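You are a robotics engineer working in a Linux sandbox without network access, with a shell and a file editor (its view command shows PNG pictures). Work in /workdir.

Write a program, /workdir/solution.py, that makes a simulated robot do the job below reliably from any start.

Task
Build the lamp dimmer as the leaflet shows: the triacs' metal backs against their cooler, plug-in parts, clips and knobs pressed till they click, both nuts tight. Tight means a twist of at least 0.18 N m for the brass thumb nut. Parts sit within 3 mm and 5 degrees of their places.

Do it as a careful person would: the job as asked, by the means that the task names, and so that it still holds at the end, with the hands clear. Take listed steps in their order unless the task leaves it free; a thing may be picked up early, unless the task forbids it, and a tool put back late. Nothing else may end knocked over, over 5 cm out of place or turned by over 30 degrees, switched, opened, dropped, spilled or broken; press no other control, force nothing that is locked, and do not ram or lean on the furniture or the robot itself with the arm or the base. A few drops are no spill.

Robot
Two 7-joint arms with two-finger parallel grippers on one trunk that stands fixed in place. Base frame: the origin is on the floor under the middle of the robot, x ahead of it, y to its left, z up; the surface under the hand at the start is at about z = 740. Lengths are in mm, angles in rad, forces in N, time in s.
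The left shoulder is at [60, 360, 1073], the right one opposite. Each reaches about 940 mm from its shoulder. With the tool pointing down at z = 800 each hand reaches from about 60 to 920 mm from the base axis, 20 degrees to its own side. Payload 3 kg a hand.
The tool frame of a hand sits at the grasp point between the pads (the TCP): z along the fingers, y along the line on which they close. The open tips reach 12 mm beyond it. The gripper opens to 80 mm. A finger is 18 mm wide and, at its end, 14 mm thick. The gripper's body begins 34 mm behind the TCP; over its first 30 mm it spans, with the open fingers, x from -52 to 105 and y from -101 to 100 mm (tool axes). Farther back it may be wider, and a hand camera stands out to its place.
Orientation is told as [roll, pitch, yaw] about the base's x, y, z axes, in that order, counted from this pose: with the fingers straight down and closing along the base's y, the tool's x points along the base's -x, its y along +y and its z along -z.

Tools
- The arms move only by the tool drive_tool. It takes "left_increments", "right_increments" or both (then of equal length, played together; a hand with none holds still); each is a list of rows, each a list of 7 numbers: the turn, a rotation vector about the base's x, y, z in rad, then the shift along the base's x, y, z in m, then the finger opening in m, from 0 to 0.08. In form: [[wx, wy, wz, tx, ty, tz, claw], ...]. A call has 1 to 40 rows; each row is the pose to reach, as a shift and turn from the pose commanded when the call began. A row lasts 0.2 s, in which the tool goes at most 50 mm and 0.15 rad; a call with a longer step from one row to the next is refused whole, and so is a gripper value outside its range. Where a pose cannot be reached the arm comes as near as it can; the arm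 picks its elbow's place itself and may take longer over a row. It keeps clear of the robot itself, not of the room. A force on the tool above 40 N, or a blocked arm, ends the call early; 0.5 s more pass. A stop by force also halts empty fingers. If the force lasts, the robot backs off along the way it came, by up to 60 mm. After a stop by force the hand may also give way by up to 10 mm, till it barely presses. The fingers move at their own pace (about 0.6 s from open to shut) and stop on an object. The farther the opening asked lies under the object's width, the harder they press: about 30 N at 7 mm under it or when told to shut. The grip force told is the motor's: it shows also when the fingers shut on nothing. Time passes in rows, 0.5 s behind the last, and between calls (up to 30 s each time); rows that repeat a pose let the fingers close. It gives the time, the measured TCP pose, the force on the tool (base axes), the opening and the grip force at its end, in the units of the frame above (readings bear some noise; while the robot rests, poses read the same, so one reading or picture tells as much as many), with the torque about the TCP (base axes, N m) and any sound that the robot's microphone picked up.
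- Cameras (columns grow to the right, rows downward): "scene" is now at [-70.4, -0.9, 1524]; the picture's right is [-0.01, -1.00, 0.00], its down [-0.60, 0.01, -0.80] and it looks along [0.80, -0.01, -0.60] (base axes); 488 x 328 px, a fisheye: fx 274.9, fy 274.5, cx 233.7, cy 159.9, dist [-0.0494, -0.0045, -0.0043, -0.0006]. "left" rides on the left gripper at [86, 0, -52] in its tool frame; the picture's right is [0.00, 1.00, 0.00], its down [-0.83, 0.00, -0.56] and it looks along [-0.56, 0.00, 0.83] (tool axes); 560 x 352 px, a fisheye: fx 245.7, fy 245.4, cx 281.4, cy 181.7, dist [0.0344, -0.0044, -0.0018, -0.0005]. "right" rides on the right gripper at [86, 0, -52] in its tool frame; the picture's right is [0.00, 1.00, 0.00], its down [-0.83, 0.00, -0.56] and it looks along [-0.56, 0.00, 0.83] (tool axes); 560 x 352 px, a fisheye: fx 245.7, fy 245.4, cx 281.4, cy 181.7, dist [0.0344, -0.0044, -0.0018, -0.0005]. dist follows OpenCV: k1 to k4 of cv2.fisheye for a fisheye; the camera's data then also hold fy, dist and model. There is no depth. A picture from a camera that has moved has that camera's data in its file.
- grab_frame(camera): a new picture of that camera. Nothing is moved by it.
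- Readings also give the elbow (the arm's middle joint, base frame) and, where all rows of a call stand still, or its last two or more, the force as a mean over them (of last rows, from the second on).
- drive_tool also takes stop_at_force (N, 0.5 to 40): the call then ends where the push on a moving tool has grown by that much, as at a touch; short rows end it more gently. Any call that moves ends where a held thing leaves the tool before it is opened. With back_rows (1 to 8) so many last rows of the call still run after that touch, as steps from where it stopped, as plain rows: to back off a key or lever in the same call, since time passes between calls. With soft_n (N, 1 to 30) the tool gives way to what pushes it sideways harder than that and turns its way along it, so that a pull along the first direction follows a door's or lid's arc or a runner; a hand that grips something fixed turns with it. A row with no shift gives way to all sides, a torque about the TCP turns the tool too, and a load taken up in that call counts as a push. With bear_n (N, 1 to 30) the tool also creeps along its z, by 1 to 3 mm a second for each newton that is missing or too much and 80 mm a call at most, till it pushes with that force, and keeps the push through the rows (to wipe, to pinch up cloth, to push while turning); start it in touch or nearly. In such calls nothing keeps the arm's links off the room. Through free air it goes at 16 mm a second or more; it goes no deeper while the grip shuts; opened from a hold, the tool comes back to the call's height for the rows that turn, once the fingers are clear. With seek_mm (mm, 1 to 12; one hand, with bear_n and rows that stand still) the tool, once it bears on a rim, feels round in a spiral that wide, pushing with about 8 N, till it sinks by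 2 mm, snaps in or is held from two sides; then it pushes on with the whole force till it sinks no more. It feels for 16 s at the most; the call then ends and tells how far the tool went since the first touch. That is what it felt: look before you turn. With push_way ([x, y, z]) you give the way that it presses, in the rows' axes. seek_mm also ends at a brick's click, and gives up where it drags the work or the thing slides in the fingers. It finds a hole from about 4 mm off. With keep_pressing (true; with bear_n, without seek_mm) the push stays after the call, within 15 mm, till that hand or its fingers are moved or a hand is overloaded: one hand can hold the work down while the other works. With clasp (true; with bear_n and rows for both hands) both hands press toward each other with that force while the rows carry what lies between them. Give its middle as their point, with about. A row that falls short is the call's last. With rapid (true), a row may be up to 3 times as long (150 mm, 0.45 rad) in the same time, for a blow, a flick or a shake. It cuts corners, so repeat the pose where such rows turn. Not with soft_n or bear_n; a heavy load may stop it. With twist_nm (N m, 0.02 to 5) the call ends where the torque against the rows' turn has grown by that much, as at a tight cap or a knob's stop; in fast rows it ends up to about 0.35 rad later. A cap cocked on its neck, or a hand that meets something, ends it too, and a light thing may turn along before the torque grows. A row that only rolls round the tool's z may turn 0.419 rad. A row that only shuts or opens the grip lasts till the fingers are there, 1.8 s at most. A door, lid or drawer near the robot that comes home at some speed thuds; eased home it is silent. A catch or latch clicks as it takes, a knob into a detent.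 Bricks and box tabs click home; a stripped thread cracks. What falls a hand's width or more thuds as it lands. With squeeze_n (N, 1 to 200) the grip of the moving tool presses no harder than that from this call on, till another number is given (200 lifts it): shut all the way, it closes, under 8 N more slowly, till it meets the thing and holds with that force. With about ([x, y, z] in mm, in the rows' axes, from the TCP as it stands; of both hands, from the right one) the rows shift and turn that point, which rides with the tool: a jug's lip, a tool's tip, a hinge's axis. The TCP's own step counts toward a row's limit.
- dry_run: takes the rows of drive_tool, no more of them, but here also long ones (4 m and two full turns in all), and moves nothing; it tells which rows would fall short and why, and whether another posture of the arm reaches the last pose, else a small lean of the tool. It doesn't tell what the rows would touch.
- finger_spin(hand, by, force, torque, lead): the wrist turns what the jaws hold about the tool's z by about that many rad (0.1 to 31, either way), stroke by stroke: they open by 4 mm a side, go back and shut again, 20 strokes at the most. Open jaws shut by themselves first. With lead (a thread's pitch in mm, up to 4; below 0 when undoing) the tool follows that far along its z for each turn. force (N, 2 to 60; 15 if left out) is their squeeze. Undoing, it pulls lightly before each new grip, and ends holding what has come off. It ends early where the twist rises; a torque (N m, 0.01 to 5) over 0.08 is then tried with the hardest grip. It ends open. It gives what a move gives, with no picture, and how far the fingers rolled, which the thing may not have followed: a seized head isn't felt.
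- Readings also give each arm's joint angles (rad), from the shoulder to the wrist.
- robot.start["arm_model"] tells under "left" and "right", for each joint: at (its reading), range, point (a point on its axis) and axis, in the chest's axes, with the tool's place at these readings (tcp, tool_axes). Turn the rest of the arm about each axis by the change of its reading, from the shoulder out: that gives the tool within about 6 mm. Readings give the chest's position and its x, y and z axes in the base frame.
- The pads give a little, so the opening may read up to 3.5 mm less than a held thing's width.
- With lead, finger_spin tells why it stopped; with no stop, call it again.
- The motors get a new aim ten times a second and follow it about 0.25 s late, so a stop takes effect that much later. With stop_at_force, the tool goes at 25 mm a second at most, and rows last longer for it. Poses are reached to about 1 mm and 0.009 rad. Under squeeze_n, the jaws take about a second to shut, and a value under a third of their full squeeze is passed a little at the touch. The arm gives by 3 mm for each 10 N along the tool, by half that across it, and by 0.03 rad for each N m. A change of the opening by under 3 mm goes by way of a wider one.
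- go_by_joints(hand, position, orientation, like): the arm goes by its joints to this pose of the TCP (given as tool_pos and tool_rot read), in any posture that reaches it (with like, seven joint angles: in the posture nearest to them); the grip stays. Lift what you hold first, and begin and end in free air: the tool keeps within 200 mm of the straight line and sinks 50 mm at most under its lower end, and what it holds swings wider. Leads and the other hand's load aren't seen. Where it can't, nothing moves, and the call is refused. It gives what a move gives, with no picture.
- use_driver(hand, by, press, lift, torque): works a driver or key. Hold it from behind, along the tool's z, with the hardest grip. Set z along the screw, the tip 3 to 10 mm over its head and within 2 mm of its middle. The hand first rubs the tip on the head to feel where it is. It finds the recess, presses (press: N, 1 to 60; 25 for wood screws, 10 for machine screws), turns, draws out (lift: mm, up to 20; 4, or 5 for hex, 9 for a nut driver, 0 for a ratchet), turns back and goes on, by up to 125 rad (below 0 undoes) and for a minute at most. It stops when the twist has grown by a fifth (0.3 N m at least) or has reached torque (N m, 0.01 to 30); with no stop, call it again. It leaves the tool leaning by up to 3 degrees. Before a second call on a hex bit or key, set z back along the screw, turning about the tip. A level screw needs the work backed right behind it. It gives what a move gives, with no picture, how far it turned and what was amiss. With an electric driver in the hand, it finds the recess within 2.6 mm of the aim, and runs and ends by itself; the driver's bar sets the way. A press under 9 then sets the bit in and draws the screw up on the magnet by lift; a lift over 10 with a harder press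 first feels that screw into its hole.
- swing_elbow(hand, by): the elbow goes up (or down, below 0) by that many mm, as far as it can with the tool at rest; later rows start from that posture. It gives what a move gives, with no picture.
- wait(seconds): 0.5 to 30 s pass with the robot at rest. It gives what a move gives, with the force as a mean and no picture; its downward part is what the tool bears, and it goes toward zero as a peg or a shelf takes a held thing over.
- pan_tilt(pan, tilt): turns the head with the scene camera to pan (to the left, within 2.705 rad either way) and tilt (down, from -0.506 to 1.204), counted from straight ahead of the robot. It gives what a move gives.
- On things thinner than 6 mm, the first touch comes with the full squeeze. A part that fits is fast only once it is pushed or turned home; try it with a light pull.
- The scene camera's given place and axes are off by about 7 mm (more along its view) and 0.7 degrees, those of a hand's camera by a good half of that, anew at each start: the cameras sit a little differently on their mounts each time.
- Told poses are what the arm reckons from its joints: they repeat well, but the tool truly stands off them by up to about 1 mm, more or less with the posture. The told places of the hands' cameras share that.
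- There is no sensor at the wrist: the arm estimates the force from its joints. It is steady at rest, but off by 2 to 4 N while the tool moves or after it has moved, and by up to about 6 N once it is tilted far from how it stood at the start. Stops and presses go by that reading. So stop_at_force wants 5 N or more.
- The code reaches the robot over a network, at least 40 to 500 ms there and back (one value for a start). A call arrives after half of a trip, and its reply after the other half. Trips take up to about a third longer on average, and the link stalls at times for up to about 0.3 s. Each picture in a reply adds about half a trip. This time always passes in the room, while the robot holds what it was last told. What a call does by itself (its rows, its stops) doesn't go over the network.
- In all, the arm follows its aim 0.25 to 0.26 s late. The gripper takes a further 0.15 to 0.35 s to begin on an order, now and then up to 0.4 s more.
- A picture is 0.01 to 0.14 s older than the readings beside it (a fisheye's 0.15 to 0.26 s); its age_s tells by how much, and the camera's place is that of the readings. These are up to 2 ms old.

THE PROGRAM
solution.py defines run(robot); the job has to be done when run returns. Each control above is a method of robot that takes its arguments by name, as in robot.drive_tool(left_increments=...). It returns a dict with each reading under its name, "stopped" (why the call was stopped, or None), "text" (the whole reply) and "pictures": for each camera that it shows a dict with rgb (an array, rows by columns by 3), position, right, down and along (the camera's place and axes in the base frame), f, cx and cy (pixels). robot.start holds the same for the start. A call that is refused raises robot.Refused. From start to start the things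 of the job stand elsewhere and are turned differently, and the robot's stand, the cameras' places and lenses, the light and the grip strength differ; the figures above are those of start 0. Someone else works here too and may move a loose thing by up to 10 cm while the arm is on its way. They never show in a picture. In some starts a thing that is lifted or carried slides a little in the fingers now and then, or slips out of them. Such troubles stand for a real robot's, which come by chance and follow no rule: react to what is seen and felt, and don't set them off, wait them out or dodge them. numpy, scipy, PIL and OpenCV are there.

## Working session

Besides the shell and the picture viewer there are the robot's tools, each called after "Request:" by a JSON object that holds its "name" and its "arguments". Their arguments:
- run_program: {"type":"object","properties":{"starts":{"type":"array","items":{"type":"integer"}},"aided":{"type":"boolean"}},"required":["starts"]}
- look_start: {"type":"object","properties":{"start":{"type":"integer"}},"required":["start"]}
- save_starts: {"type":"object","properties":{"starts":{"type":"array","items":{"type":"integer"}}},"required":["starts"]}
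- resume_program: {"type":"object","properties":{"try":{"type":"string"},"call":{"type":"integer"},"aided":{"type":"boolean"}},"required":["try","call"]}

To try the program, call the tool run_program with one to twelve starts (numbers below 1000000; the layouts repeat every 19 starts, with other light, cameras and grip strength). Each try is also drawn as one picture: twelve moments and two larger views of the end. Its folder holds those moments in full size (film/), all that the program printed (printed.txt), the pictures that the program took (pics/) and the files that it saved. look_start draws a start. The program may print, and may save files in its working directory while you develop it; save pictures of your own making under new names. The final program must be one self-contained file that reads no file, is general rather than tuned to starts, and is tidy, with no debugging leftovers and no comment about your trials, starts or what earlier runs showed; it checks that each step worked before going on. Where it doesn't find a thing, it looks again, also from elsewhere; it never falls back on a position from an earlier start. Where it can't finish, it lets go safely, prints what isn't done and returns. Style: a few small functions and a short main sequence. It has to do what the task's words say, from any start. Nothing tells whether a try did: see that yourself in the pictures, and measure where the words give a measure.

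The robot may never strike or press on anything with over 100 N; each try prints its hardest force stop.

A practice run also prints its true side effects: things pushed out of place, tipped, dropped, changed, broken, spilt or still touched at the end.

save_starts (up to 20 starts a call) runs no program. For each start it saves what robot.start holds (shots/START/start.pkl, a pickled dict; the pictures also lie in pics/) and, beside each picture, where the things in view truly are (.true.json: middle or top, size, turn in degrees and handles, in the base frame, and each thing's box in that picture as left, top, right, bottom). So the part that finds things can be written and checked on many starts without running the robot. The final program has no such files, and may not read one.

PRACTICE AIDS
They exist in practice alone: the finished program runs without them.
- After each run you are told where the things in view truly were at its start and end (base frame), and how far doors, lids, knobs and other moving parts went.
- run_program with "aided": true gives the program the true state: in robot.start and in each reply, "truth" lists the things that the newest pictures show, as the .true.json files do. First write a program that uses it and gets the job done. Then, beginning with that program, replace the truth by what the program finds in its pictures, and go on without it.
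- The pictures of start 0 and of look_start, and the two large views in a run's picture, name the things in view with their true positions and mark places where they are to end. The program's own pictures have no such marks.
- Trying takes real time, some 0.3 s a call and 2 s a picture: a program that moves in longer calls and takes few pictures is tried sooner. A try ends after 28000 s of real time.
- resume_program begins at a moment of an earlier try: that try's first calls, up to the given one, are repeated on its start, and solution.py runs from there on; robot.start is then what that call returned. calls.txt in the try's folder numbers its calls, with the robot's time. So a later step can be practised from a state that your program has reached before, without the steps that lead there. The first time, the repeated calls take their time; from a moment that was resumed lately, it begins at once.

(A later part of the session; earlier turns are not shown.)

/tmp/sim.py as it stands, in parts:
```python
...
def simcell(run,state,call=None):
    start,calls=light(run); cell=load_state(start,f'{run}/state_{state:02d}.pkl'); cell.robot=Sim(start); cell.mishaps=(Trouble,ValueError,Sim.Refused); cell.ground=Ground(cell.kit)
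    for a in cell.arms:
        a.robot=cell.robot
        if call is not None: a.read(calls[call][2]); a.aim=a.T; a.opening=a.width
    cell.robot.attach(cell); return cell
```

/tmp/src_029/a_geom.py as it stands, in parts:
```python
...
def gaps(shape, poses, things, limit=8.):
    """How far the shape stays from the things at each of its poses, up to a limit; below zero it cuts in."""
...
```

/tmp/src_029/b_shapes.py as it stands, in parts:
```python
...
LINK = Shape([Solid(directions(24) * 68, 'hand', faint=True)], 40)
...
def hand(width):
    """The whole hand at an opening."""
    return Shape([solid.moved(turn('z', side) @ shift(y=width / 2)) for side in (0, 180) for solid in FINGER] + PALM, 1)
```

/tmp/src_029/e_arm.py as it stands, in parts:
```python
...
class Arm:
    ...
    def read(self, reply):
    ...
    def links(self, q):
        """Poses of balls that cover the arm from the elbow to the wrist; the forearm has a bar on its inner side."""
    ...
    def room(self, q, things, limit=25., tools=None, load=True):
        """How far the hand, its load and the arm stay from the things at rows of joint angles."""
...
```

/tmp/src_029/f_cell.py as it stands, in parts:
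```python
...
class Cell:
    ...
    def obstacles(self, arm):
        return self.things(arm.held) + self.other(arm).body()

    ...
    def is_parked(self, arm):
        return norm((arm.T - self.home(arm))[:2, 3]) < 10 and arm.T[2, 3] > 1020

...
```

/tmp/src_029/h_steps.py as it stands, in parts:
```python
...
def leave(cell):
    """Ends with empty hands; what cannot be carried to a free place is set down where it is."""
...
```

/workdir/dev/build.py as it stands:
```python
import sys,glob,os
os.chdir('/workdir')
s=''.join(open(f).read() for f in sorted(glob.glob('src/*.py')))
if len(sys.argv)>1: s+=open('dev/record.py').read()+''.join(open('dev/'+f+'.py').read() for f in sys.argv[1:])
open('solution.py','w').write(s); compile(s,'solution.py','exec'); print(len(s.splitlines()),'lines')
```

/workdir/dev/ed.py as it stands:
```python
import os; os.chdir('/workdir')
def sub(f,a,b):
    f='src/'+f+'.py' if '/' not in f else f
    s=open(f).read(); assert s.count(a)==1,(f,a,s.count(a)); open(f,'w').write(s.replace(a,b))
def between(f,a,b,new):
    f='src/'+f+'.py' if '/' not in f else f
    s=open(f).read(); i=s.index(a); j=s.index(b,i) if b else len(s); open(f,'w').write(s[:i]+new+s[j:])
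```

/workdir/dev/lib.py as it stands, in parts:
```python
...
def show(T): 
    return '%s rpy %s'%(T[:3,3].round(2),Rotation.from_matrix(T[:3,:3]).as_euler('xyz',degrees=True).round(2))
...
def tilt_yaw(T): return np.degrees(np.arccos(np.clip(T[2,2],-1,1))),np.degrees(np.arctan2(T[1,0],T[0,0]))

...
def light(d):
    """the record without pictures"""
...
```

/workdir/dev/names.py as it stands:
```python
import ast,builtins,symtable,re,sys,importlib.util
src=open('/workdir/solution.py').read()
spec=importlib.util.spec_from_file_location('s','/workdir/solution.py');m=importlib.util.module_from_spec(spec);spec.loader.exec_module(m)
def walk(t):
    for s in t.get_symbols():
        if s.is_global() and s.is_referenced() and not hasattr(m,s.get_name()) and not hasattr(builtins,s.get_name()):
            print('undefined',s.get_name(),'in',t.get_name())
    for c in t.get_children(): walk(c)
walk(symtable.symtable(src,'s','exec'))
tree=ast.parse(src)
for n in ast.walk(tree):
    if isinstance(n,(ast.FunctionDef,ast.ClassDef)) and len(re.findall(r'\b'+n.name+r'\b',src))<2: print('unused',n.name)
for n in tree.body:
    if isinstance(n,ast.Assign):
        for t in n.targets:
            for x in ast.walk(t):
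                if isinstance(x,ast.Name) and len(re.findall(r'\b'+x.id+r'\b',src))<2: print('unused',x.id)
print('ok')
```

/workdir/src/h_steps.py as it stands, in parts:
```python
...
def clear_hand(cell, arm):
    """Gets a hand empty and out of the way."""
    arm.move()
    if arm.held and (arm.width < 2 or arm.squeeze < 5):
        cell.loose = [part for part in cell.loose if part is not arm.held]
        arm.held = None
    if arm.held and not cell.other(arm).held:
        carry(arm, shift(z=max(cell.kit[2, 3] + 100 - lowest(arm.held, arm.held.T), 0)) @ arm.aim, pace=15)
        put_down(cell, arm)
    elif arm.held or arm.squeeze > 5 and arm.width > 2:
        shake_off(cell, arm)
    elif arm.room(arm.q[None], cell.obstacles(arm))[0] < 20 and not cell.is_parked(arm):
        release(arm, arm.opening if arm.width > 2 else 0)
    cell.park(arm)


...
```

View /workdir/runs/029_start41/film.png

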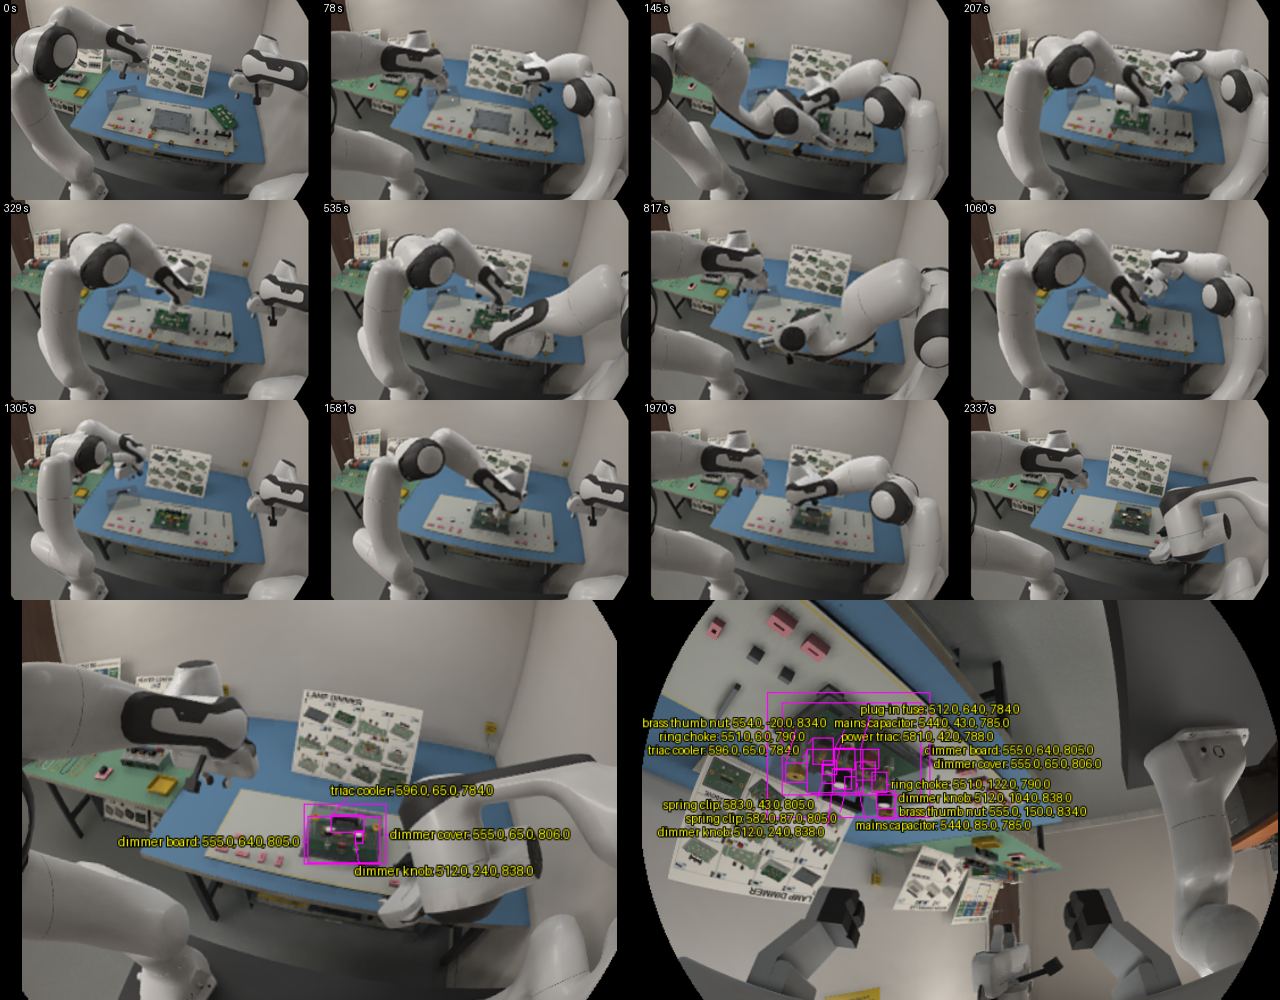

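```bash
cd /workdir && export OMP_NUM_THREADS=1 OPENBLAS_NUM_THREADS=1 && cat > /tmp/e2.py <<'E'
exec(open('/workdir/dev/ed.py').read())
sub('h_steps',"    elif arm.room(arm.q[None], cell.obstacles(arm))[0] < 20 and not cell.is_parked(arm):","    elif gaps(hand(round(arm.width)), arm.T[None], cell.obstacles(arm), 25)[0] < 20 and not cell.is_parked(arm):")
E
python3 /tmp/e2.py; cat > /tmp/p41.py <<'E'
exec(open('/workdir/dev/sim.py').read())
cell=simcell('runs/029_start41',15,1027); L,R=cell.arms; cell.loose=[]
print(show(cell.kit),R.q,'room',R.room(R.q[None],cell.obstacles(R)),'hand',gaps(hand(80),R.T[None],cell.obstacles(R),100),'wall',gaps(LINK,R.links(R.q[None]),cell.fixed[2:3],200))
leave(cell); print(cell.robot.log,[cell.is_parked(a) for a in cell.arms])
cell=simcell('runs/029_start41',15,1030); L,R=cell.arms; print('after block',gaps(LINK,R.links(R.q[None]),cell.fixed[2:3],200))
E
python3 /tmp/p41.py; cat > /tmp/wall.py <<'E'
exec(open('/workdir/dev/sim.py').read())
for d in sorted(glob.glob('runs/029_start*')):
    start,calls=light(d); cell=simcell(d,1); R=cell.arms[1]
    K=[k for k,(n,kw,r) in enumerate(calls) if not isinstance(r,str) and 'right_joint angles' in r]
    Q=np.array([calls[k][2]['right_joint angles'] for k in K])
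    g=gaps(LINK,R.links(Q),cell.fixed[2:3],200).reshape(len(Q),-1).min(1)
    print(d[5:],'yaw %.0f'%tilt_yaw(cell.kit)[1],[(K[i],calls[K[i]][0][:2],round(g[i])) for i in np.argsort(g)[:6]],[np.round(calls[K[-1]][2][s+'_tool_pos']).tolist() for s in('left','right')])
E
python3 /tmp/wall.py
```

```text
[554.96  64.85 747.7 ] rpy [  0.     0.   -90.06] [ 1.23 -0.28 -0.09  2.77  2.09 -0.08 -2.02] room [19.96] hand [100.] wall [ 19.96  73.44 110.56 200.   200.   200.   200.   164.68 200.   200.  ]
[('drive', 'left', [430.0, 350.0, 1031.0]), ('drive', 'right', [294.0, -58.0, 954.0]), ('go', 'right', [430.0, -350.0, 1030.0])] [np.True_, np.True_]
after block [-47.35   7.86  34.44 200.   200.   200.   155.44  88.67 200.   200.  ]
029_start106 yaw -90 [(619, 'go', 74), (604, 'go', 75), (739, 'dr', 77), (607, 'dr', 78), (905, 'go', 82), (609, 'dr', 85)] [[430.0, 350.0, 1030.0], [430.0, -350.0, 1031.0]]
029_start38 yaw -90 [(193, 'dr', 64), (371, 'dr', 83), (192, 'dr', 90), (188, 'dr', 90), (189, 'dr', 90), (180, 'go', 90)] [[430.0, 350.0, 1030.0], [429.0, -350.0, 1029.0]]
029_start41 yaw -90 [(1030, 'dr', -47), (1029, 'dr', 20), (1028, 'dr', 20), (1019, 'dr', 20), (1023, 'dr', 20), (1026, 'dr', 20)] [[430.0, 350.0, 1031.0], [280.0, -71.0, 994.0]]
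029_start52 yaw -90 [(314, 'go', 32), (677, 'dr', 33), (679, 'dr', 33), (678, 'dr', 33), (683, 'dr', 33), (684, 'dr', 33)] [[430.0, 350.0, 1030.0], [430.0, -350.0, 1030.0]]
029_start59 yaw -90 [(352, 'go', 56), (649, 'go', 62), (355, 'dr', 68), (357, 'dr', 92), (359, 'dr', 101), (360, 'dr', 101)] [[430.0, 350.0, 1030.0], [430.0, -351.0, 1030.0]]
029_start62 yaw -90 [(730, 'dr', 39), (721, 'dr', 39), (725, 'dr', 39), (722, 'dr', 39), (728, 'dr', 39), (727, 'dr', 39)] [[430.0, 350.0, 1030.0], [430.0, -350.0, 1030.0]]
029_start63 yaw -90 [(786, 'dr', 40), (785, 'dr', 40), (790, 'dr', 40), (793, 'dr', 40), (794, 'dr', 40), (795, 'dr', 40)] [[430.0, 350.0, 1030.0], [430.0, -350.0, 1030.0]]
029_start72 yaw -90 [(498, 'go', 61), (501, 'dr', 66), (503, 'dr', 75), (768, 'go', 81), (770, 'dr', 82), (505, 'dr', 85)] [[430.0, 350.0, 1030.0], [430.0, -350.0, 1030.0]]
029_start73 yaw -90 [(682, 'go', 17), (700, 'go', 19), (867, 'go', 23), (200, 'go', 45), (555, 'go', 51), (199, 'dr', 63)] [[430.0, 350.0, 1030.0], [430.0, -350.0, 1030.0]]
029_start75 yaw -90 [(389, 'go', 19), (762, 'go', 20), (771, 'dr', 20), (765, 'dr', 20), (778, 'go', 20), (773, 'dr', 20)] [[430.0, 350.0, 1030.0], [430.0, -350.0, 1030.0]]
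```

```bash
cd /workdir && export OMP_NUM_THREADS=1 OPENBLAS_NUM_THREADS=1 && python3 dev/build.py && python3 dev/names.py | grep -v "in top"; awk 'length>120' solution.py; wc -l solution.py; diff /tmp/final_029.py solution.py; cp solution.py /tmp/final_030.py; python3 -c "import ast;ast.parse(open('solution.py').read())"; grep -n -i -E "open\(|pickle|truth|debug|hook|imwrite|save" solution.py
```

```text
2057 lines
ok
2057 solution.py
1982c1982
<     elif arm.room(arm.q[None], cell.obstacles(arm))[0] < 20 and not cell.is_parked(arm):
---
>     elif gaps(hand(round(arm.width)), arm.T[None], cell.obstacles(arm), 25)[0] < 20 and not cell.is_parked(arm):
1690:    """Lets go of something that may be hooked on a finger, opening as wide as there is room for."""
```

```bash
cd /workdir && sed -n 1965,2057p solution.py; grep -n "^def gaps\|^def hand\b\|^def hand(" solution.py
```

```text
    cell.loose.remove(part)
    cell.built.append(part)


# ---------------------------------------------------------------- the job

def clear_hand(cell, arm):
    """Gets a hand empty and out of the way."""
    arm.move()
    if arm.held and (arm.width < 2 or arm.squeeze < 5):
        cell.loose = [part for part in cell.loose if part is not arm.held]
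        arm.held = None
    if arm.held and not cell.other(arm).held:
        carry(arm, shift(z=max(cell.kit[2, 3] + 100 - lowest(arm.held, arm.held.T), 0)) @ arm.aim, pace=15)
        put_down(cell, arm)
    elif arm.held or arm.squeeze > 5 and arm.width > 2:
        shake_off(cell, arm)
    elif gaps(hand(round(arm.width)), arm.T[None], cell.obstacles(arm), 25)[0] < 20 and not cell.is_parked(arm):
        release(arm, arm.opening if arm.width > 2 else 0)
    cell.park(arm)


def clear_hands(cell):
    """Clears both hands, an empty one first; if that is hemmed in, it tries again after the other."""
    first, second = sorted(cell.arms, key=lambda arm: arm.held is not None)
    try:
        clear_hand(cell, first)
    except cell.mishaps:
        clear_hand(cell, second)
        second = first
    clear_hand(cell, second)


def build_in(cell, kind):
    """Seats one part of a kind, starting again after each mishap."""
    for attempt in range(ATTEMPTS):
        try:
            if attempt:
                clear_hands(cell)
            return seat_part(cell, *find(cell, kind, afresh=attempt % 4 == 3))
        except cell.mishaps as trouble:
            print(f'Starting again with the {kind.name}: {trouble}')
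    raise Trouble(f'a {kind.name} could not be built in')


def check_clicked_parts(cell):
    """Presses the clicked parts again while a click is owed, and all after a part was taken from among them."""
    parts = [part for part in cell.built if part.kind.clicks]
    for number, part in enumerate(3 * parts):
        doubtful = cell.rummaged and number < len(parts) or cell.clicks_owed() > cell.unheard
        if doubtful and part in cell.built and touches(cell, part, fingertips(top_of(part))):
            print(f'Pressing a {part.kind.name} again.')
            try:
                press_home(cell, part, part.T)
            except cell.mishaps:
                cell.built.remove(part)
                cell.loose.append(part)
    cell.rummaged, cell.unheard = False, cell.clicks_owed()


def missing(cell):
    """The kinds of the parts that are not yet built in, in the leaflet's order."""
    return [kind for kind in KINDS.values() for _ in cell.open_seats(kind)]


def leave(cell):
    """Ends with empty hands; what cannot be carried to a free place is set down where it is."""
    try:
        clear_hands(cell)
    except cell.mishaps:
        for arm in cell.arms:
            if arm.held:
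                arm.move(shift(z=-300) @ arm.aim, stop_at_force=6)
                release(arm, arm.width + 8)


def run(robot):
    cell = Cell(robot)
    try:
        survey(cell, get_bearings(cell))
        for _ in range(3 * len(missing(cell))):
            if missing(cell):
                build_in(cell, missing(cell)[0])
                check_clicked_parts(cell)
    except cell.mishaps as trouble:
        print(f'Giving up, as {trouble}.')
    leave(cell)
    if missing(cell):
        print('Not built in:', ', '.join(kind.name for kind in missing(cell)))
    elif cell.clicks_owed():
        print(f'All parts are in, but {cell.clicks_owed()} of them may not be fast: their click is missing.')
    else:
        print('The dimmer is built: all clicks were heard and both nuts are tight.')
234:def gaps(shape, poses, things, limit=8.):
370:def hand(width):
```

Request:
{"name": "run_program", "arguments": {"starts": [110,111,112,113,114,115,116,117,118,119]}}

```text
start 110: the program ran to its end; ended at 2012 s after 1028 calls; force stops 0; side effects: none; picture: runs/030_start110/film.png
truly, at the start (base frame, mm): dimmer board middle [846.0, -261.0, 795.0], turned 104.0 degrees; triac cooler middle [699.0, -289.0, 771.0], turned 80.0 degrees; dimmer cover middle [882.0, 315.0, 793.0], turned 97.0 degrees; power triac middle [640.0, -145.0, 766.0], turned -90.0 degrees; power triac middle [640.0, -190.0, 766.0], turned -90.0 degrees; spring clip middle [735.0, -142.0, 761.0], turned -34.0 degrees; spring clip middle [741.0, -184.0, 761.0], turned 45.0 degrees; ring choke middle [774.0, 166.0, 755.0], turned 164.0 degrees; ring choke middle [687.0, 399.0, 754.0], turned -96.0 degrees; mains capacitor middle [632.0, 56.0, 753.0], turned 112.0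 degrees; mains capacitor middle [750.0, 256.0, 753.0], turned -116.0 degrees; plug-in fuse middle [879.0, 156.0, 753.0], turned -73.0 degrees; brass thumb nut middle [644.0, -283.0, 755.0], turned -124.0 degrees; brass thumb nut middle [611.0, -409.0, 747.0], turned 175.0 degrees; dimmer knob middle [708.0, 212.0, 756.0], turned 160.0 degrees; dimmer knob middle [705.0, 257.0, 756.0], turned 167.0 degrees
truly, at the end (base frame, mm): dimmer board middle [755.0, 16.0, 805.0], turned -90.0 degrees; triac cooler middle [796.0, 16.0, 784.0], turned -90.0 degrees; dimmer cover middle [755.0, 16.0, 806.0], turned -90.0 degrees; power triac middle [781.0, -7.0, 788.0], turned -90.0 degrees; spring clip middle [783.0, -6.0, 805.0], turned -90.0 degrees; spring clip middle [783.0, 38.0, 805.0], turned 90.0 degrees; ring choke middle [751.0, 74.0, 790.0], turned 90.0 degrees; ring choke middle [751.0, -42.0, 791.0], turned -90.0 degrees; mains capacitor middle [744.0, 36.0, 785.0], turned 90.0 degrees; mains capacitor middle [744.0, -5.0, 785.0], turned 90.0 degrees; plug-in fuse middle [712.0, 16.0, 784.0], turned -90.0 degrees; brass thumb nut middle [754.0, -70.0, 834.0], turned -67.0 degrees; brass thumb nut middle [755.0, 100.0, 834.0], turned 128.0 degrees; dimmer knob middle [712.0, 56.0, 838.0], turned 86.0 degrees; dimmer knob middle [712.0, -24.0, 838.0], turned 128.0 degrees
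Starting again with the choke: the choke was not carried on: stopped in row 6 (left hand): the held thing left the tool; the commanded pose is now the measured one
Starting again with the choke: the choke does not sit in the fingers as it did
Starting again with the fuse: the fuse had no room to be taken
Starting again with the nut: the nut had no room to be taken
The dimmer is built: all clicks were heard and both nuts are tight.

start 111: the program ran to its end; ended at 1769 s after 906 calls; force stops 0; side effects: none; picture: runs/030_start111/film.png
truly, at the start (base frame, mm): dimmer board middle [706.0, -326.0, 795.0], turned 76.0 degrees; triac cooler middle [531.0, -401.0, 760.0], turned -82.0 degrees; dimmer cover middle [675.0, 282.0, 794.0], turned -73.0 degrees; power triac middle [490.0, -195.0, 766.0], turned -90.0 degrees; power triac middle [490.0, -240.0, 766.0], turned -90.0 degrees; spring clip middle [599.0, -186.0, 761.0], turned 38.0 degrees; spring clip middle [580.0, -281.0, 761.0], turned 154.0 degrees; ring choke middle [547.0, 180.0, 761.0], turned 75.0 degrees; ring choke middle [762.0, 9.0, 759.0], turned -38.0 degrees; mains capacitor middle [473.0, 267.0, 753.0], turned -155.0 degrees; mains capacitor middle [543.0, 305.0, 753.0], turned -21.0 degrees; plug-in fuse middle [477.0, 36.0, 753.0], turned 111.0 degrees; brass thumb nut middle [427.0, -306.0, 747.0], turned -124.0 degrees; brass thumb nut middle [458.0, -366.0, 755.0], turned 73.0 degrees; dimmer knob middle [543.0, 137.0, 756.0], turned -25.0 degrees; dimmer knob middle [552.0, 225.0, 756.0], turned -8.0 degrees
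truly, at the end (base frame, mm): dimmer board middle [605.0, -35.0, 805.0], turned -90.0 degrees; triac cooler middle [647.0, -35.0, 784.0], turned -90.0 degrees; dimmer cover middle [605.0, -36.0, 806.0], turned -90.0 degrees; power triac middle [631.0, -58.0, 788.0], turned -90.0 degrees; power triac middle [631.0, -13.0, 788.0], turned -90.0 degrees; spring clip middle [633.0, -57.0, 805.0], turned 91.0 degrees; spring clip middle [633.0, -13.0, 805.0], turned 91.0 degrees; ring choke middle [601.0, -93.0, 790.0], turned -90.0 degrees; ring choke middle [602.0, 23.0, 790.0], turned 90.0 degrees; mains capacitor middle [594.0, -15.0, 785.0], turned 90.0 degrees; mains capacitor middle [594.0, -56.0, 785.0], turned 90.0 degrees; plug-in fuse middle [562.0, -35.0, 785.0], turned 90.0 degrees; brass thumb nut middle [605.0, -120.0, 834.0], turned 3.0 degrees; brass thumb nut middle [604.0, 50.0, 834.0], turned -127.0 degrees; dimmer knob middle [562.0, 5.0, 838.0], turned 29.0 degrees; dimmer knob middle [562.0, -75.0, 838.0], turned -80.0 degrees
Starting again with the choke: the choke had no room to be taken
Starting again with the capacitor: no clear way for the right arm
Starting again with the capacitor: the capacitor had no room to be taken
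The dimmer is built: all clicks were heard and both nuts are tight.

start 112: the program ran to its end; ended at 2363 s after 1227 calls; force stops 0; side effects: none; picture: runs/030_start112/film.png
truly, at the start (base frame, mm): dimmer board middle [678.0, -257.0, 795.0], turned -121.0 degrees; triac cooler middle [499.0, -234.0, 760.0], turned -126.0 degrees; dimmer cover middle [744.0, 392.0, 793.0], turned -12.0 degrees; power triac middle [490.0, -95.0, 766.0], turned -90.0 degrees; power triac middle [490.0, -140.0, 766.0], turned -90.0 degrees; spring clip middle [640.0, -98.0, 761.0], turned 58.0 degrees; spring clip middle [538.0, -134.0, 761.0], turned 90.0 degrees; ring choke middle [545.0, 411.0, 755.0], turned 167.0 degrees; ring choke middle [420.0, 237.0, 747.0], turned -159.0 degrees; mains capacitor middle [513.0, 451.0, 751.0], turned 88.0 degrees; mains capacitor middle [691.0, 269.0, 753.0], turned -125.0 degrees; plug-in fuse middle [496.0, 178.0, 753.0], turned -173.0 degrees; brass thumb nut middle [422.0, -189.0, 747.0], turned -71.0 degrees; brass thumb nut middle [431.0, -264.0, 747.0], turned 105.0 degrees; dimmer knob middle [553.0, 225.0, 756.0], turned -90.0 degrees; dimmer knob middle [519.0, 361.0, 756.0], turned 25.0 degrees
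truly, at the end (base frame, mm): dimmer board middle [605.0, 65.0, 805.0], turned -91.0 degrees; triac cooler middle [647.0, 65.0, 784.0], turned -91.0 degrees; dimmer cover middle [605.0, 66.0, 806.0], turned -91.0 degrees; power triac middle [631.0, 43.0, 788.0], turned -91.0 degrees; power triac middle [631.0, 87.0, 788.0], turned -91.0 degrees; spring clip middle [633.0, 43.0, 805.0], turned 89.0 degrees; spring clip middle [633.0, 87.0, 805.0], turned 89.0 degrees; ring choke middle [601.0, 7.0, 790.0], turned -91.0 degrees; ring choke middle [602.0, 123.0, 790.0], turned -91.0 degrees; mains capacitor middle [594.0, 45.0, 785.0], turned 89.0 degrees; mains capacitor middle [594.0, 87.0, 785.0], turned 89.0 degrees; plug-in fuse middle [562.0, 66.0, 784.0], turned -91.0 degrees; brass thumb nut middle [604.0, -20.0, 834.0], turned -101.0 degrees; brass thumb nut middle [606.0, 150.0, 834.0], turned 75.0 degrees; dimmer knob middle [562.0, 106.0, 838.0], turned -11.0 degrees; dimmer knob middle [561.0, 26.0, 838.0], turned 14.0 degrees
Starting again with the capacitor: no clear way for the right arm
Starting again with the nut: the left arm did not get there: stopped (left hand): the held thing left the tool; the commanded pose is now the measured one
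Starting again with the nut: the nut is not where it was
Starting again with the nut: the nut had no room to be taken
Starting again with the nut: the nut is not where it was
Starting again with the nut: the nut had no room to be taken
Starting again with the nut: the nut is not where it was
Starting again with the nut: the nut had no room to be taken
Starting again with the nut: the nut had no room to be taken
Starting again with the nut: the nut had no room to be taken
Starting again with the nut: the hand met something on its way to the nut
Starting again with the nut: the nut was not carried on: stopped in row 6 (right hand): the held thing left the tool; the commanded pose is now the measured one
The dimmer is built: all clicks were heard and both nuts are tight.

start 113: the program ran to its end; ended at 1665 s after 822 calls; force stops 0; side effects: none; picture: runs/030_start113/film.png
truly, at the start (base frame, mm): dimmer board middle [632.0, -249.0, 795.0], turned 67.0 degrees; triac cooler middle [501.0, -240.0, 771.0], turned -90.0 degrees; dimmer cover middle [617.0, 325.0, 794.0], turned -90.0 degrees; power triac middle [440.0, -95.0, 766.0], turned -90.0 degrees; power triac middle [440.0, -140.0, 766.0], turned -90.0 degrees; spring clip middle [547.0, -109.0, 761.0], turned 139.0 degrees; spring clip middle [499.0, -174.0, 761.0], turned -179.0 degrees; ring choke middle [401.0, 201.0, 753.0], turned 6.0 degrees; ring choke middle [700.0, 77.0, 755.0], turned 43.0 degrees; mains capacitor middle [453.0, 479.0, 745.0], turned -41.0 degrees; mains capacitor middle [524.0, 481.0, 745.0], turned 119.0 degrees; plug-in fuse middle [446.0, 396.0, 764.0], turned 31.0 degrees; brass thumb nut middle [448.0, -251.0, 755.0], turned -53.0 degrees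; brass thumb nut middle [452.0, -325.0, 749.0], turned 54.0 degrees; dimmer knob middle [519.0, 207.0, 756.0], turned -118.0 degrees; dimmer knob middle [517.0, 310.0, 756.0], turned 75.0 degrees
truly, at the end (base frame, mm): dimmer board middle [555.0, 66.0, 805.0], turned -91.0 degrees; triac cooler middle [597.0, 66.0, 784.0], turned -91.0 degrees; dimmer cover middle [555.0, 66.0, 806.0], turned -91.0 degrees; power triac middle [581.0, 44.0, 788.0], turned -91.0 degrees; power triac middle [581.0, 88.0, 788.0], turned -90.0 degrees; spring clip middle [583.0, 44.0, 805.0], turned 90.0 degrees; spring clip middle [584.0, 88.0, 805.0], turned 90.0 degrees; ring choke middle [551.0, 8.0, 790.0], turned -91.0 degrees; ring choke middle [552.0, 124.0, 790.0], turned 89.0 degrees; mains capacitor middle [544.0, 46.0, 785.0], turned 89.0 degrees; mains capacitor middle [544.0, 87.0, 785.0], turned 89.0 degrees; plug-in fuse middle [512.0, 66.0, 784.0], turned 89.0 degrees; brass thumb nut middle [555.0, -19.0, 834.0], turned 42.0 degrees; brass thumb nut middle [555.0, 151.0, 834.0], turned 129.0 degrees; dimmer knob middle [513.0, 106.0, 838.0], turned 172.0 degrees; dimmer knob middle [512.0, 27.0, 838.0], turned 45.0 degrees
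The dimmer is built: all clicks were heard and both nuts are tight.

start 114: the program ran to its end; ended at 2214 s after 970 calls; force stops 0; side effects: none; picture: runs/030_start114/film.png
truly, at the start (base frame, mm): dimmer board middle [826.0, -248.0, 795.0], turned -62.0 degrees; triac cooler middle [663.0, -257.0, 760.0], turned 5.0 degrees; dimmer cover middle [842.0, 322.0, 794.0], turned 176.0 degrees; power triac middle [590.0, -145.0, 766.0], turned -90.0 degrees; power triac middle [590.0, -190.0, 766.0], turned -90.0 degrees; spring clip middle [625.0, -113.0, 761.0], turned 64.0 degrees; spring clip middle [672.0, -184.0, 761.0], turned -136.0 degrees; ring choke middle [810.0, -66.0, 755.0], turned -47.0 degrees; ring choke middle [558.0, 356.0, 755.0], turned -94.0 degrees; mains capacitor middle [566.0, 307.0, 753.0], turned 152.0 degrees; mains capacitor middle [597.0, 107.0, 753.0], turned -104.0 degrees; plug-in fuse middle [604.0, 380.0, 753.0], turned -115.0 degrees; brass thumb nut middle [566.0, -258.0, 755.0], turned -105.0 degrees; brass thumb nut middle [574.0, -374.0, 749.0], turned 111.0 degrees; dimmer knob middle [653.0, 175.0, 756.0], turned -90.0 degrees; dimmer knob middle [621.0, 260.0, 756.0], turned -13.0 degrees
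truly, at the end (base frame, mm): dimmer board middle [706.0, 16.0, 805.0], turned -91.0 degrees; triac cooler middle [747.0, 16.0, 784.0], turned -90.0 degrees; dimmer cover middle [705.0, 17.0, 806.0], turned -90.0 degrees; power triac middle [731.0, -6.0, 788.0], turned -91.0 degrees; power triac middle [732.0, 38.0, 788.0], turned -91.0 degrees; spring clip middle [734.0, -6.0, 805.0], turned 90.0 degrees; spring clip middle [734.0, 38.0, 805.0], turned -90.0 degrees; ring choke middle [702.0, -42.0, 790.0], turned -91.0 degrees; ring choke middle [703.0, 74.0, 791.0], turned 89.0 degrees; mains capacitor middle [694.0, -4.0, 785.0], turned -91.0 degrees; mains capacitor middle [695.0, 37.0, 786.0], turned 89.0 degrees; plug-in fuse middle [663.0, 17.0, 784.0], turned -91.0 degrees; brass thumb nut middle [705.0, -69.0, 834.0], turned -134.0 degrees; brass thumb nut middle [706.0, 101.0, 834.0], turned 69.0 degrees; dimmer knob middle [663.0, 56.0, 838.0], turned -15.0 degrees; dimmer knob middle [662.0, -24.0, 838.0], turned 33.0 degrees
Starting again with the choke: the choke had no room to be taken
Starting again with the choke: the choke had no room to be taken
Starting again with the choke: the choke had no room to be taken
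Starting again with the choke: the choke had no room to be taken
The dimmer is built: all clicks were heard and both nuts are tight.

start 115: the program ran to its end; ended at 2010 s after 1107 calls; force stops 0; side effects: none; picture: runs/030_start115/film.png
truly, at the start (base frame, mm): dimmer board middle [836.0, -297.0, 794.0], turned 177.0 degrees; triac cooler middle [664.0, -406.0, 760.0], turned 44.0 degrees; dimmer cover middle [808.0, 251.0, 794.0], turned -172.0 degrees; power triac middle [590.0, -195.0, 766.0], turned -90.0 degrees; power triac middle [590.0, -240.0, 766.0], turned -90.0 degrees; spring clip middle [749.0, -196.0, 761.0], turned 143.0 degrees; spring clip middle [638.0, -274.0, 761.0], turned -177.0 degrees; ring choke middle [525.0, 76.0, 747.0], turned -31.0 degrees; ring choke middle [592.0, -154.0, 755.0], turned 133.0 degrees; mains capacitor middle [761.0, 99.0, 753.0], turned -18.0 degrees; mains capacitor middle [604.0, 258.0, 753.0], turned 126.0 degrees; plug-in fuse middle [595.0, 88.0, 753.0], turned -69.0 degrees; brass thumb nut middle [590.0, -300.0, 755.0], turned 90.0 degrees; brass thumb nut middle [523.0, -311.0, 747.0], turned 136.0 degrees; dimmer knob middle [673.0, 137.0, 756.0], turned 158.0 degrees; dimmer knob middle [648.0, 220.0, 756.0], turned -103.0 degrees
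truly, at the end (base frame, mm): dimmer board middle [705.0, -35.0, 805.0], turned -90.0 degrees; triac cooler middle [746.0, -35.0, 784.0], turned -90.0 degrees; dimmer cover middle [705.0, -35.0, 806.0], turned -90.0 degrees; power triac middle [731.0, -57.0, 788.0], turned -90.0 degrees; power triac middle [731.0, -13.0, 788.0], turned -90.0 degrees; spring clip middle [733.0, -57.0, 805.0], turned 91.0 degrees; spring clip middle [732.0, -13.0, 805.0], turned 91.0 degrees; ring choke middle [701.0, 23.0, 790.0], turned 90.0 degrees; ring choke middle [701.0, -93.0, 790.0], turned -90.0 degrees; mains capacitor middle [694.0, -14.0, 785.0], turned 90.0 degrees; mains capacitor middle [694.0, -56.0, 785.0], turned -90.0 degrees; plug-in fuse middle [662.0, -35.0, 784.0], turned 90.0 degrees; brass thumb nut middle [705.0, -120.0, 834.0], turned -1.0 degrees; brass thumb nut middle [705.0, 50.0, 834.0], turned 129.0 degrees; dimmer knob middle [662.0, 5.0, 838.0], turned -35.0 degrees; dimmer knob middle [662.0, -75.0, 838.0], turned -9.0 degrees
Starting again with the capacitor: the capacitor had no room to be taken
Starting again with the capacitor: the capacitor had no room to be taken
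Starting again with the capacitor: the capacitor had no room to be taken
Starting again with the capacitor: the capacitor had no room to be taken
Starting again with the capacitor: the capacitor had no room to be taken
Starting again with the capacitor: the capacitor has slid too far in the fingers
The dimmer is built: all clicks were heard and both nuts are tight.

start 116: the program ran to its end; ended at 1844 s after 959 calls; force stops 0; side effects: none; picture: runs/030_start116/film.png
truly, at the start (base frame, mm): dimmer board middle [789.0, -361.0, 793.0], turned -92.0 degrees; triac cooler middle [621.0, -327.0, 762.0], turned -122.0 degrees; dimmer cover middle [703.0, 279.0, 794.0], turned -91.0 degrees; power triac middle [540.0, -195.0, 766.0], turned -90.0 degrees; power triac middle [540.0, -240.0, 766.0], turned -90.0 degrees; spring clip middle [637.0, -199.0, 761.0], turned -11.0 degrees; spring clip middle [646.0, -235.0, 761.0], turned -45.0 degrees; ring choke middle [476.0, 234.0, 747.0], turned 32.0 degrees; ring choke middle [490.0, 17.0, 747.0], turned -95.0 degrees; mains capacitor middle [495.0, 66.0, 748.0], turned 83.0 degrees; mains capacitor middle [489.0, 121.0, 753.0], turned -102.0 degrees; plug-in fuse middle [599.0, 335.0, 753.0], turned -96.0 degrees; brass thumb nut middle [476.0, -312.0, 747.0], turned 6.0 degrees; brass thumb nut middle [545.0, -409.0, 755.0], turned -92.0 degrees; dimmer knob middle [567.0, 104.0, 756.0], turned 89.0 degrees; dimmer knob middle [603.0, 185.0, 756.0], turned -90.0 degrees
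truly, at the end (base frame, mm): dimmer board middle [655.0, -35.0, 805.0], turned -90.0 degrees; triac cooler middle [697.0, -35.0, 784.0], turned -90.0 degrees; dimmer cover middle [655.0, -35.0, 806.0], turned -90.0 degrees; power triac middle [681.0, -57.0, 788.0], turned -90.0 degrees; power triac middle [681.0, -13.0, 788.0], turned -90.0 degrees; spring clip middle [683.0, -57.0, 805.0], turned 90.0 degrees; spring clip middle [683.0, -13.0, 805.0], turned -90.0 degrees; ring choke middle [651.0, 23.0, 790.0], turned 90.0 degrees; ring choke middle [652.0, -93.0, 790.0], turned -90.0 degrees; mains capacitor middle [644.0, -56.0, 785.0], turned -90.0 degrees; mains capacitor middle [644.0, -15.0, 785.0], turned -90.0 degrees; plug-in fuse middle [612.0, -35.0, 784.0], turned -90.0 degrees; brass thumb nut middle [655.0, -120.0, 834.0], turned -166.0 degrees; brass thumb nut middle [655.0, 50.0, 834.0], turned -56.0 degrees; dimmer knob middle [612.0, 5.0, 838.0], turned 119.0 degrees; dimmer knob middle [612.0, -75.0, 838.0], turned -74.0 degrees
Starting again with the choke: the choke had no room to be taken
Starting again with the choke: the choke had no room to be taken
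Starting again with the capacitor: the capacitor cannot be handed over as it sits
Starting again with the capacitor: no clear way for the right arm
The dimmer is built: all clicks were heard and both nuts are tight.

start 117: the program ran to its end; ended at 2193 s after 1051 calls; force stops 2, the hardest at 41 N; side effects: none; picture: runs/030_start117/film.png
truly, at the start (base frame, mm): dimmer board middle [653.0, -254.0, 795.0], turned 36.0 degrees; triac cooler middle [501.0, -240.0, 771.0], turned -90.0 degrees; dimmer cover middle [644.0, 398.0, 794.0], turned 119.0 degrees; power triac middle [440.0, -95.0, 766.0], turned -90.0 degrees; power triac middle [440.0, -140.0, 766.0], turned -90.0 degrees; spring clip middle [518.0, -70.0, 761.0], turned 111.0 degrees; spring clip middle [520.0, -142.0, 761.0], turned -81.0 degrees; ring choke middle [459.0, 150.0, 755.0], turned -4.0 degrees; ring choke middle [405.0, 43.0, 754.0], turned -5.0 degrees; mains capacitor middle [431.0, 363.0, 757.0], turned 172.0 degrees; mains capacitor middle [371.0, 109.0, 745.0], turned 179.0 degrees; plug-in fuse middle [422.0, 156.0, 753.0], turned 170.0 degrees; brass thumb nut middle [393.0, -263.0, 749.0], turned -42.0 degrees; brass thumb nut middle [463.0, -325.0, 749.0], turned 158.0 degrees; dimmer knob middle [612.0, 217.0, 756.0], turned -150.0 degrees; dimmer knob middle [503.0, 285.0, 756.0], turned -90.0 degrees
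truly, at the end (base frame, mm): dimmer board middle [554.0, 66.0, 805.0], turned -90.0 degrees; triac cooler middle [596.0, 66.0, 784.0], turned -90.0 degrees; dimmer cover middle [554.0, 65.0, 806.0], turned -90.0 degrees; power triac middle [580.0, 88.0, 788.0], turned -90.0 degrees; power triac middle [581.0, 44.0, 788.0], turned -90.0 degrees; spring clip middle [582.0, 44.0, 805.0], turned 90.0 degrees; spring clip middle [582.0, 88.0, 805.0], turned -90.0 degrees; ring choke middle [550.0, 124.0, 791.0], turned 90.0 degrees; ring choke middle [551.0, 8.0, 790.0], turned -90.0 degrees; mains capacitor middle [544.0, 45.0, 785.0], turned 90.0 degrees; mains capacitor middle [543.0, 87.0, 785.0], turned 90.0 degrees; plug-in fuse middle [511.0, 66.0, 784.0], turned -90.0 degrees; brass thumb nut middle [554.0, -19.0, 834.0], turned 65.0 degrees; brass thumb nut middle [554.0, 151.0, 834.0], turned 99.0 degrees; dimmer knob middle [511.0, 105.0, 838.0], turned -50.0 degrees; dimmer knob middle [512.0, 25.0, 838.0], turned -134.0 degrees
Starting again with the triac: the triac was not carried on: stopped in row 6 (right hand): the held thing left the tool; the commanded pose is now the measured one
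Starting again with the fuse: the fuse does not go in
The dimmer is built: all clicks were heard and both nuts are tight.

start 118: the program ran to its end; ended at 1718 s after 850 calls; force stops 0; side effects: none; picture: runs/030_start118/film.png
truly, at the start (base frame, mm): dimmer board middle [714.0, -243.0, 791.0], turned 177.0 degrees; triac cooler middle [535.0, -254.0, 760.0], turned -112.0 degrees; dimmer cover middle [696.0, 309.0, 794.0], turned -169.0 degrees; power triac middle [490.0, -145.0, 766.0], turned -90.0 degrees; power triac middle [490.0, -190.0, 766.0], turned -90.0 degrees; spring clip middle [590.0, -174.0, 761.0], turned -73.0 degrees; spring clip middle [522.0, -193.0, 761.0], turned -113.0 degrees; ring choke middle [492.0, 57.0, 755.0], turned -69.0 degrees; ring choke middle [447.0, 56.0, 752.0], turned -14.0 degrees; mains capacitor middle [744.0, 67.0, 753.0], turned -150.0 degrees; mains capacitor middle [442.0, 174.0, 754.0], turned 166.0 degrees; plug-in fuse middle [468.0, 252.0, 753.0], turned 175.0 degrees; brass thumb nut middle [429.0, -227.0, 747.0], turned 38.0 degrees; brass thumb nut middle [445.0, -360.0, 749.0], turned -156.0 degrees; dimmer knob middle [524.0, 191.0, 756.0], turned -59.0 degrees; dimmer knob middle [546.0, 286.0, 756.0], turned -25.0 degrees
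truly, at the end (base frame, mm): dimmer board middle [605.0, 15.0, 805.0], turned -90.0 degrees; triac cooler middle [646.0, 16.0, 784.0], turned -90.0 degrees; dimmer cover middle [604.0, 16.0, 806.0], turned -90.0 degrees; power triac middle [631.0, -6.0, 788.0], turned -90.0 degrees; power triac middle [630.0, 38.0, 788.0], turned -90.0 degrees; spring clip middle [633.0, -6.0, 805.0], turned -89.0 degrees; spring clip middle [632.0, 38.0, 805.0], turned -90.0 degrees; ring choke middle [600.0, 73.0, 790.0], turned 90.0 degrees; ring choke middle [601.0, -43.0, 790.0], turned -90.0 degrees; mains capacitor middle [593.0, 37.0, 785.0], turned 90.0 degrees; mains capacitor middle [594.0, -6.0, 785.0], turned -90.0 degrees; plug-in fuse middle [562.0, 15.0, 784.0], turned -90.0 degrees; brass thumb nut middle [605.0, -70.0, 834.0], turned -79.0 degrees; brass thumb nut middle [605.0, 100.0, 834.0], turned -4.0 degrees; dimmer knob middle [561.0, 55.0, 838.0], turned -83.0 degrees; dimmer knob middle [562.0, -25.0, 838.0], turned 33.0 degrees
Starting again with the choke: the choke had no room to be taken
The dimmer is built: all clicks were heard and both nuts are tight.

start 119: the program ran to its end; ended at 1906 s after 924 calls; force stops 0; side effects: none; picture: runs/030_start119/film.png
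truly, at the start (base frame, mm): dimmer board middle [721.0, -177.0, 795.0], turned 122.0 degrees; triac cooler middle [535.0, -229.0, 760.0], turned -77.0 degrees; dimmer cover middle [719.0, 412.0, 793.0], turned -167.0 degrees; power triac middle [490.0, -95.0, 766.0], turned -90.0 degrees; power triac middle [490.0, -140.0, 766.0], turned -90.0 degrees; spring clip middle [550.0, -95.0, 763.0], turned -90.0 degrees; spring clip middle [592.0, -147.0, 761.0], turned 129.0 degrees; ring choke middle [427.0, 408.0, 747.0], turned 77.0 degrees; ring choke middle [460.0, 70.0, 755.0], turned 77.0 degrees; mains capacitor middle [706.0, 109.0, 753.0], turned 78.0 degrees; mains capacitor middle [759.0, 281.0, 752.0], turned 32.0 degrees; plug-in fuse middle [528.0, 440.0, 753.0], turned -85.0 degrees; brass thumb nut middle [443.0, -114.0, 749.0], turned -150.0 degrees; brass thumb nut middle [443.0, -373.0, 747.0], turned -1.0 degrees; dimmer knob middle [661.0, 229.0, 756.0], turned 156.0 degrees; dimmer knob middle [574.0, 252.0, 756.0], turned 163.0 degrees
truly, at the end (base frame, mm): dimmer board middle [604.0, 66.0, 805.0], turned -90.0 degrees; triac cooler middle [646.0, 66.0, 784.0], turned -90.0 degrees; dimmer cover middle [605.0, 66.0, 806.0], turned -90.0 degrees; power triac middle [630.0, 44.0, 788.0], turned -90.0 degrees; power triac middle [630.0, 88.0, 788.0], turned -90.0 degrees; spring clip middle [632.0, 43.0, 805.0], turned -89.0 degrees; spring clip middle [632.0, 87.0, 805.0], turned 90.0 degrees; ring choke middle [601.0, 8.0, 790.0], turned 90.0 degrees; ring choke middle [600.0, 124.0, 790.0], turned 90.0 degrees; mains capacitor middle [593.0, 45.0, 784.0], turned -90.0 degrees; plug-in fuse middle [561.0, 66.0, 784.0], turned -90.0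 degrees; brass thumb nut middle [604.0, -19.0, 834.0], turned -150.0 degrees; brass thumb nut middle [604.0, 151.0, 834.0], turned -12.0 degrees; dimmer knob middle [561.0, 25.0, 838.0], turned 108.0 degrees; dimmer knob middle [561.0, 105.0, 838.0], turned 56.0 degrees; dimmer base middle [604.0, 66.0, 792.0], turned -90.0 degrees
Starting again with the choke: the choke had no room to be taken
Starting again with the capacitor: the capacitor had no room to be taken
Starting again with the capacitor: the capacitor had no room to be taken
The dimmer is built: all clicks were heard and both nuts are tight.
```

```bash
cd /workdir && ls runs/030_start110 runs/030_start110/film; ls runs/030_start110/pics | wc -l; cat dev/tri.py; cat dev/audit.py | head -60
```

```text
runs/030_start110:
calls.txt
film
film.png
pics
printed.txt
solution.py

runs/030_start110/film:
00_0s.png
01_80s.png
02_117s.png
03_183s.png
04_297s.png
05_459s.png
06_631s.png
07_869s.png
08_1071s.png
09_1344s.png
10_1619s.png
11_2012s.png
544
import sys,glob,json,numpy as np,cv2
def proj(c,P):
    R=np.array([c['right'],c['down'],c['along']]); p=(np.atleast_2d(P)-c['position'])@R.T
    th=np.arctan2(np.hypot(p[:,0],p[:,1]),p[:,2]); k=c['dist']; d=th*(1+k[0]*th**2+k[1]*th**4+k[2]*th**6+k[3]*th**8)
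    r=np.hypot(p[:,0],p[:,1])+1e-9
    return np.c_[c['cx']+c['f']*d*p[:,0]/r,c['cy']+c['fy']*d*p[:,1]/r],p[:,2]
def crops(run,bx,by,lo,hi,n=4):
    P=np.array([bx+26,by,792.]); out=[]
    for j in sorted(glob.glob(run+'/pics/*.json'),key=lambda s:int(s.split('/')[-1].split('_')[0])):
        k=int(j.split('/')[-1].split('_')[0]); c=json.load(open(j))
        if 'scene' in j or not lo<=k<=hi: continue
        px,z=proj(c,P); v=np.array(c['position'])-P; d=np.linalg.norm(v)
        if z[0]>0 and d<230 and 70<px[0,0]<490 and 50<px[0,1]<300 and v[0]/d<float(__import__("os").environ.get("SIDE",-.3)): out.append((k,j,px[0],d,v[0]/d))
    return out
if __name__=='__main__':
    rows=[]
    for a in sys.argv[2:]:
        run,bx,by,lo,hi=a.split(','); C=crops('runs/'+run,*map(int,(bx,by,lo,hi)))
        print(run,[c[0] for c in C]); row=[]
        ks=sorted(set(np.linspace(0,len(C)-1,5).round().astype(int))) if C else []
        for i in ks:
            k,j,px,d,_=C[i]; im=cv2.imread(j[:-4]+'png'); h=int(55*246/d)
            im=cv2.getRectSubPix(im,(2*h,int(1.5*h)),tuple(map(float,px))); im=cv2.resize(im,(320,240),interpolation=cv2.INTER_CUBIC)
            im=(255*(im/255.)**.65).astype(np.uint8); cv2.putText(im,f'{run[-3:]}:{k}',(3,14),0,.5,(0,255,255),1); row.append(im)
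        row+=[np.zeros((240,320,3),np.uint8)]*(5-len(row)); rows.append(np.hstack(row))
    cv2.imwrite(sys.argv[1],np.vstack(rows))
exec(open('/workdir/dev/lib.py').read())
import re
for d in sys.argv[1:]:
    start,calls=light(d)
    sn=[k for k,(n,kw,r) in enumerate(calls) if not isinstance(r,str) and 'snap' in r.get('heard','')]
    other=[(k,r['heard']) for k,(n,kw,r) in enumerate(calls) if not isinstance(r,str) and r.get('heard') and r['heard']!='snap']
    tw=[(kw['torque'],round(abs(r[kw['hand']+'_wrist_torque'][2]),2),r['stopped'][22:75]) for n,kw,r in calls if n=='finger_spin' and not isinstance(r,str) and r['stopped']]
    L=open(d+'/log.txt').read(); blocks=re.split(r'\[\d+\] ([A-Z]+) \[ t=',L)[1:]
    no=[n for n,b in zip(blocks[::2],blocks[1::2]) if n in 'TRIAC CLIP CHOKE FUSE CAPACITOR KNOB' and 'snap' not in b]
    print(d[5:],len(sn),'no snap:',no,other,tw)
```

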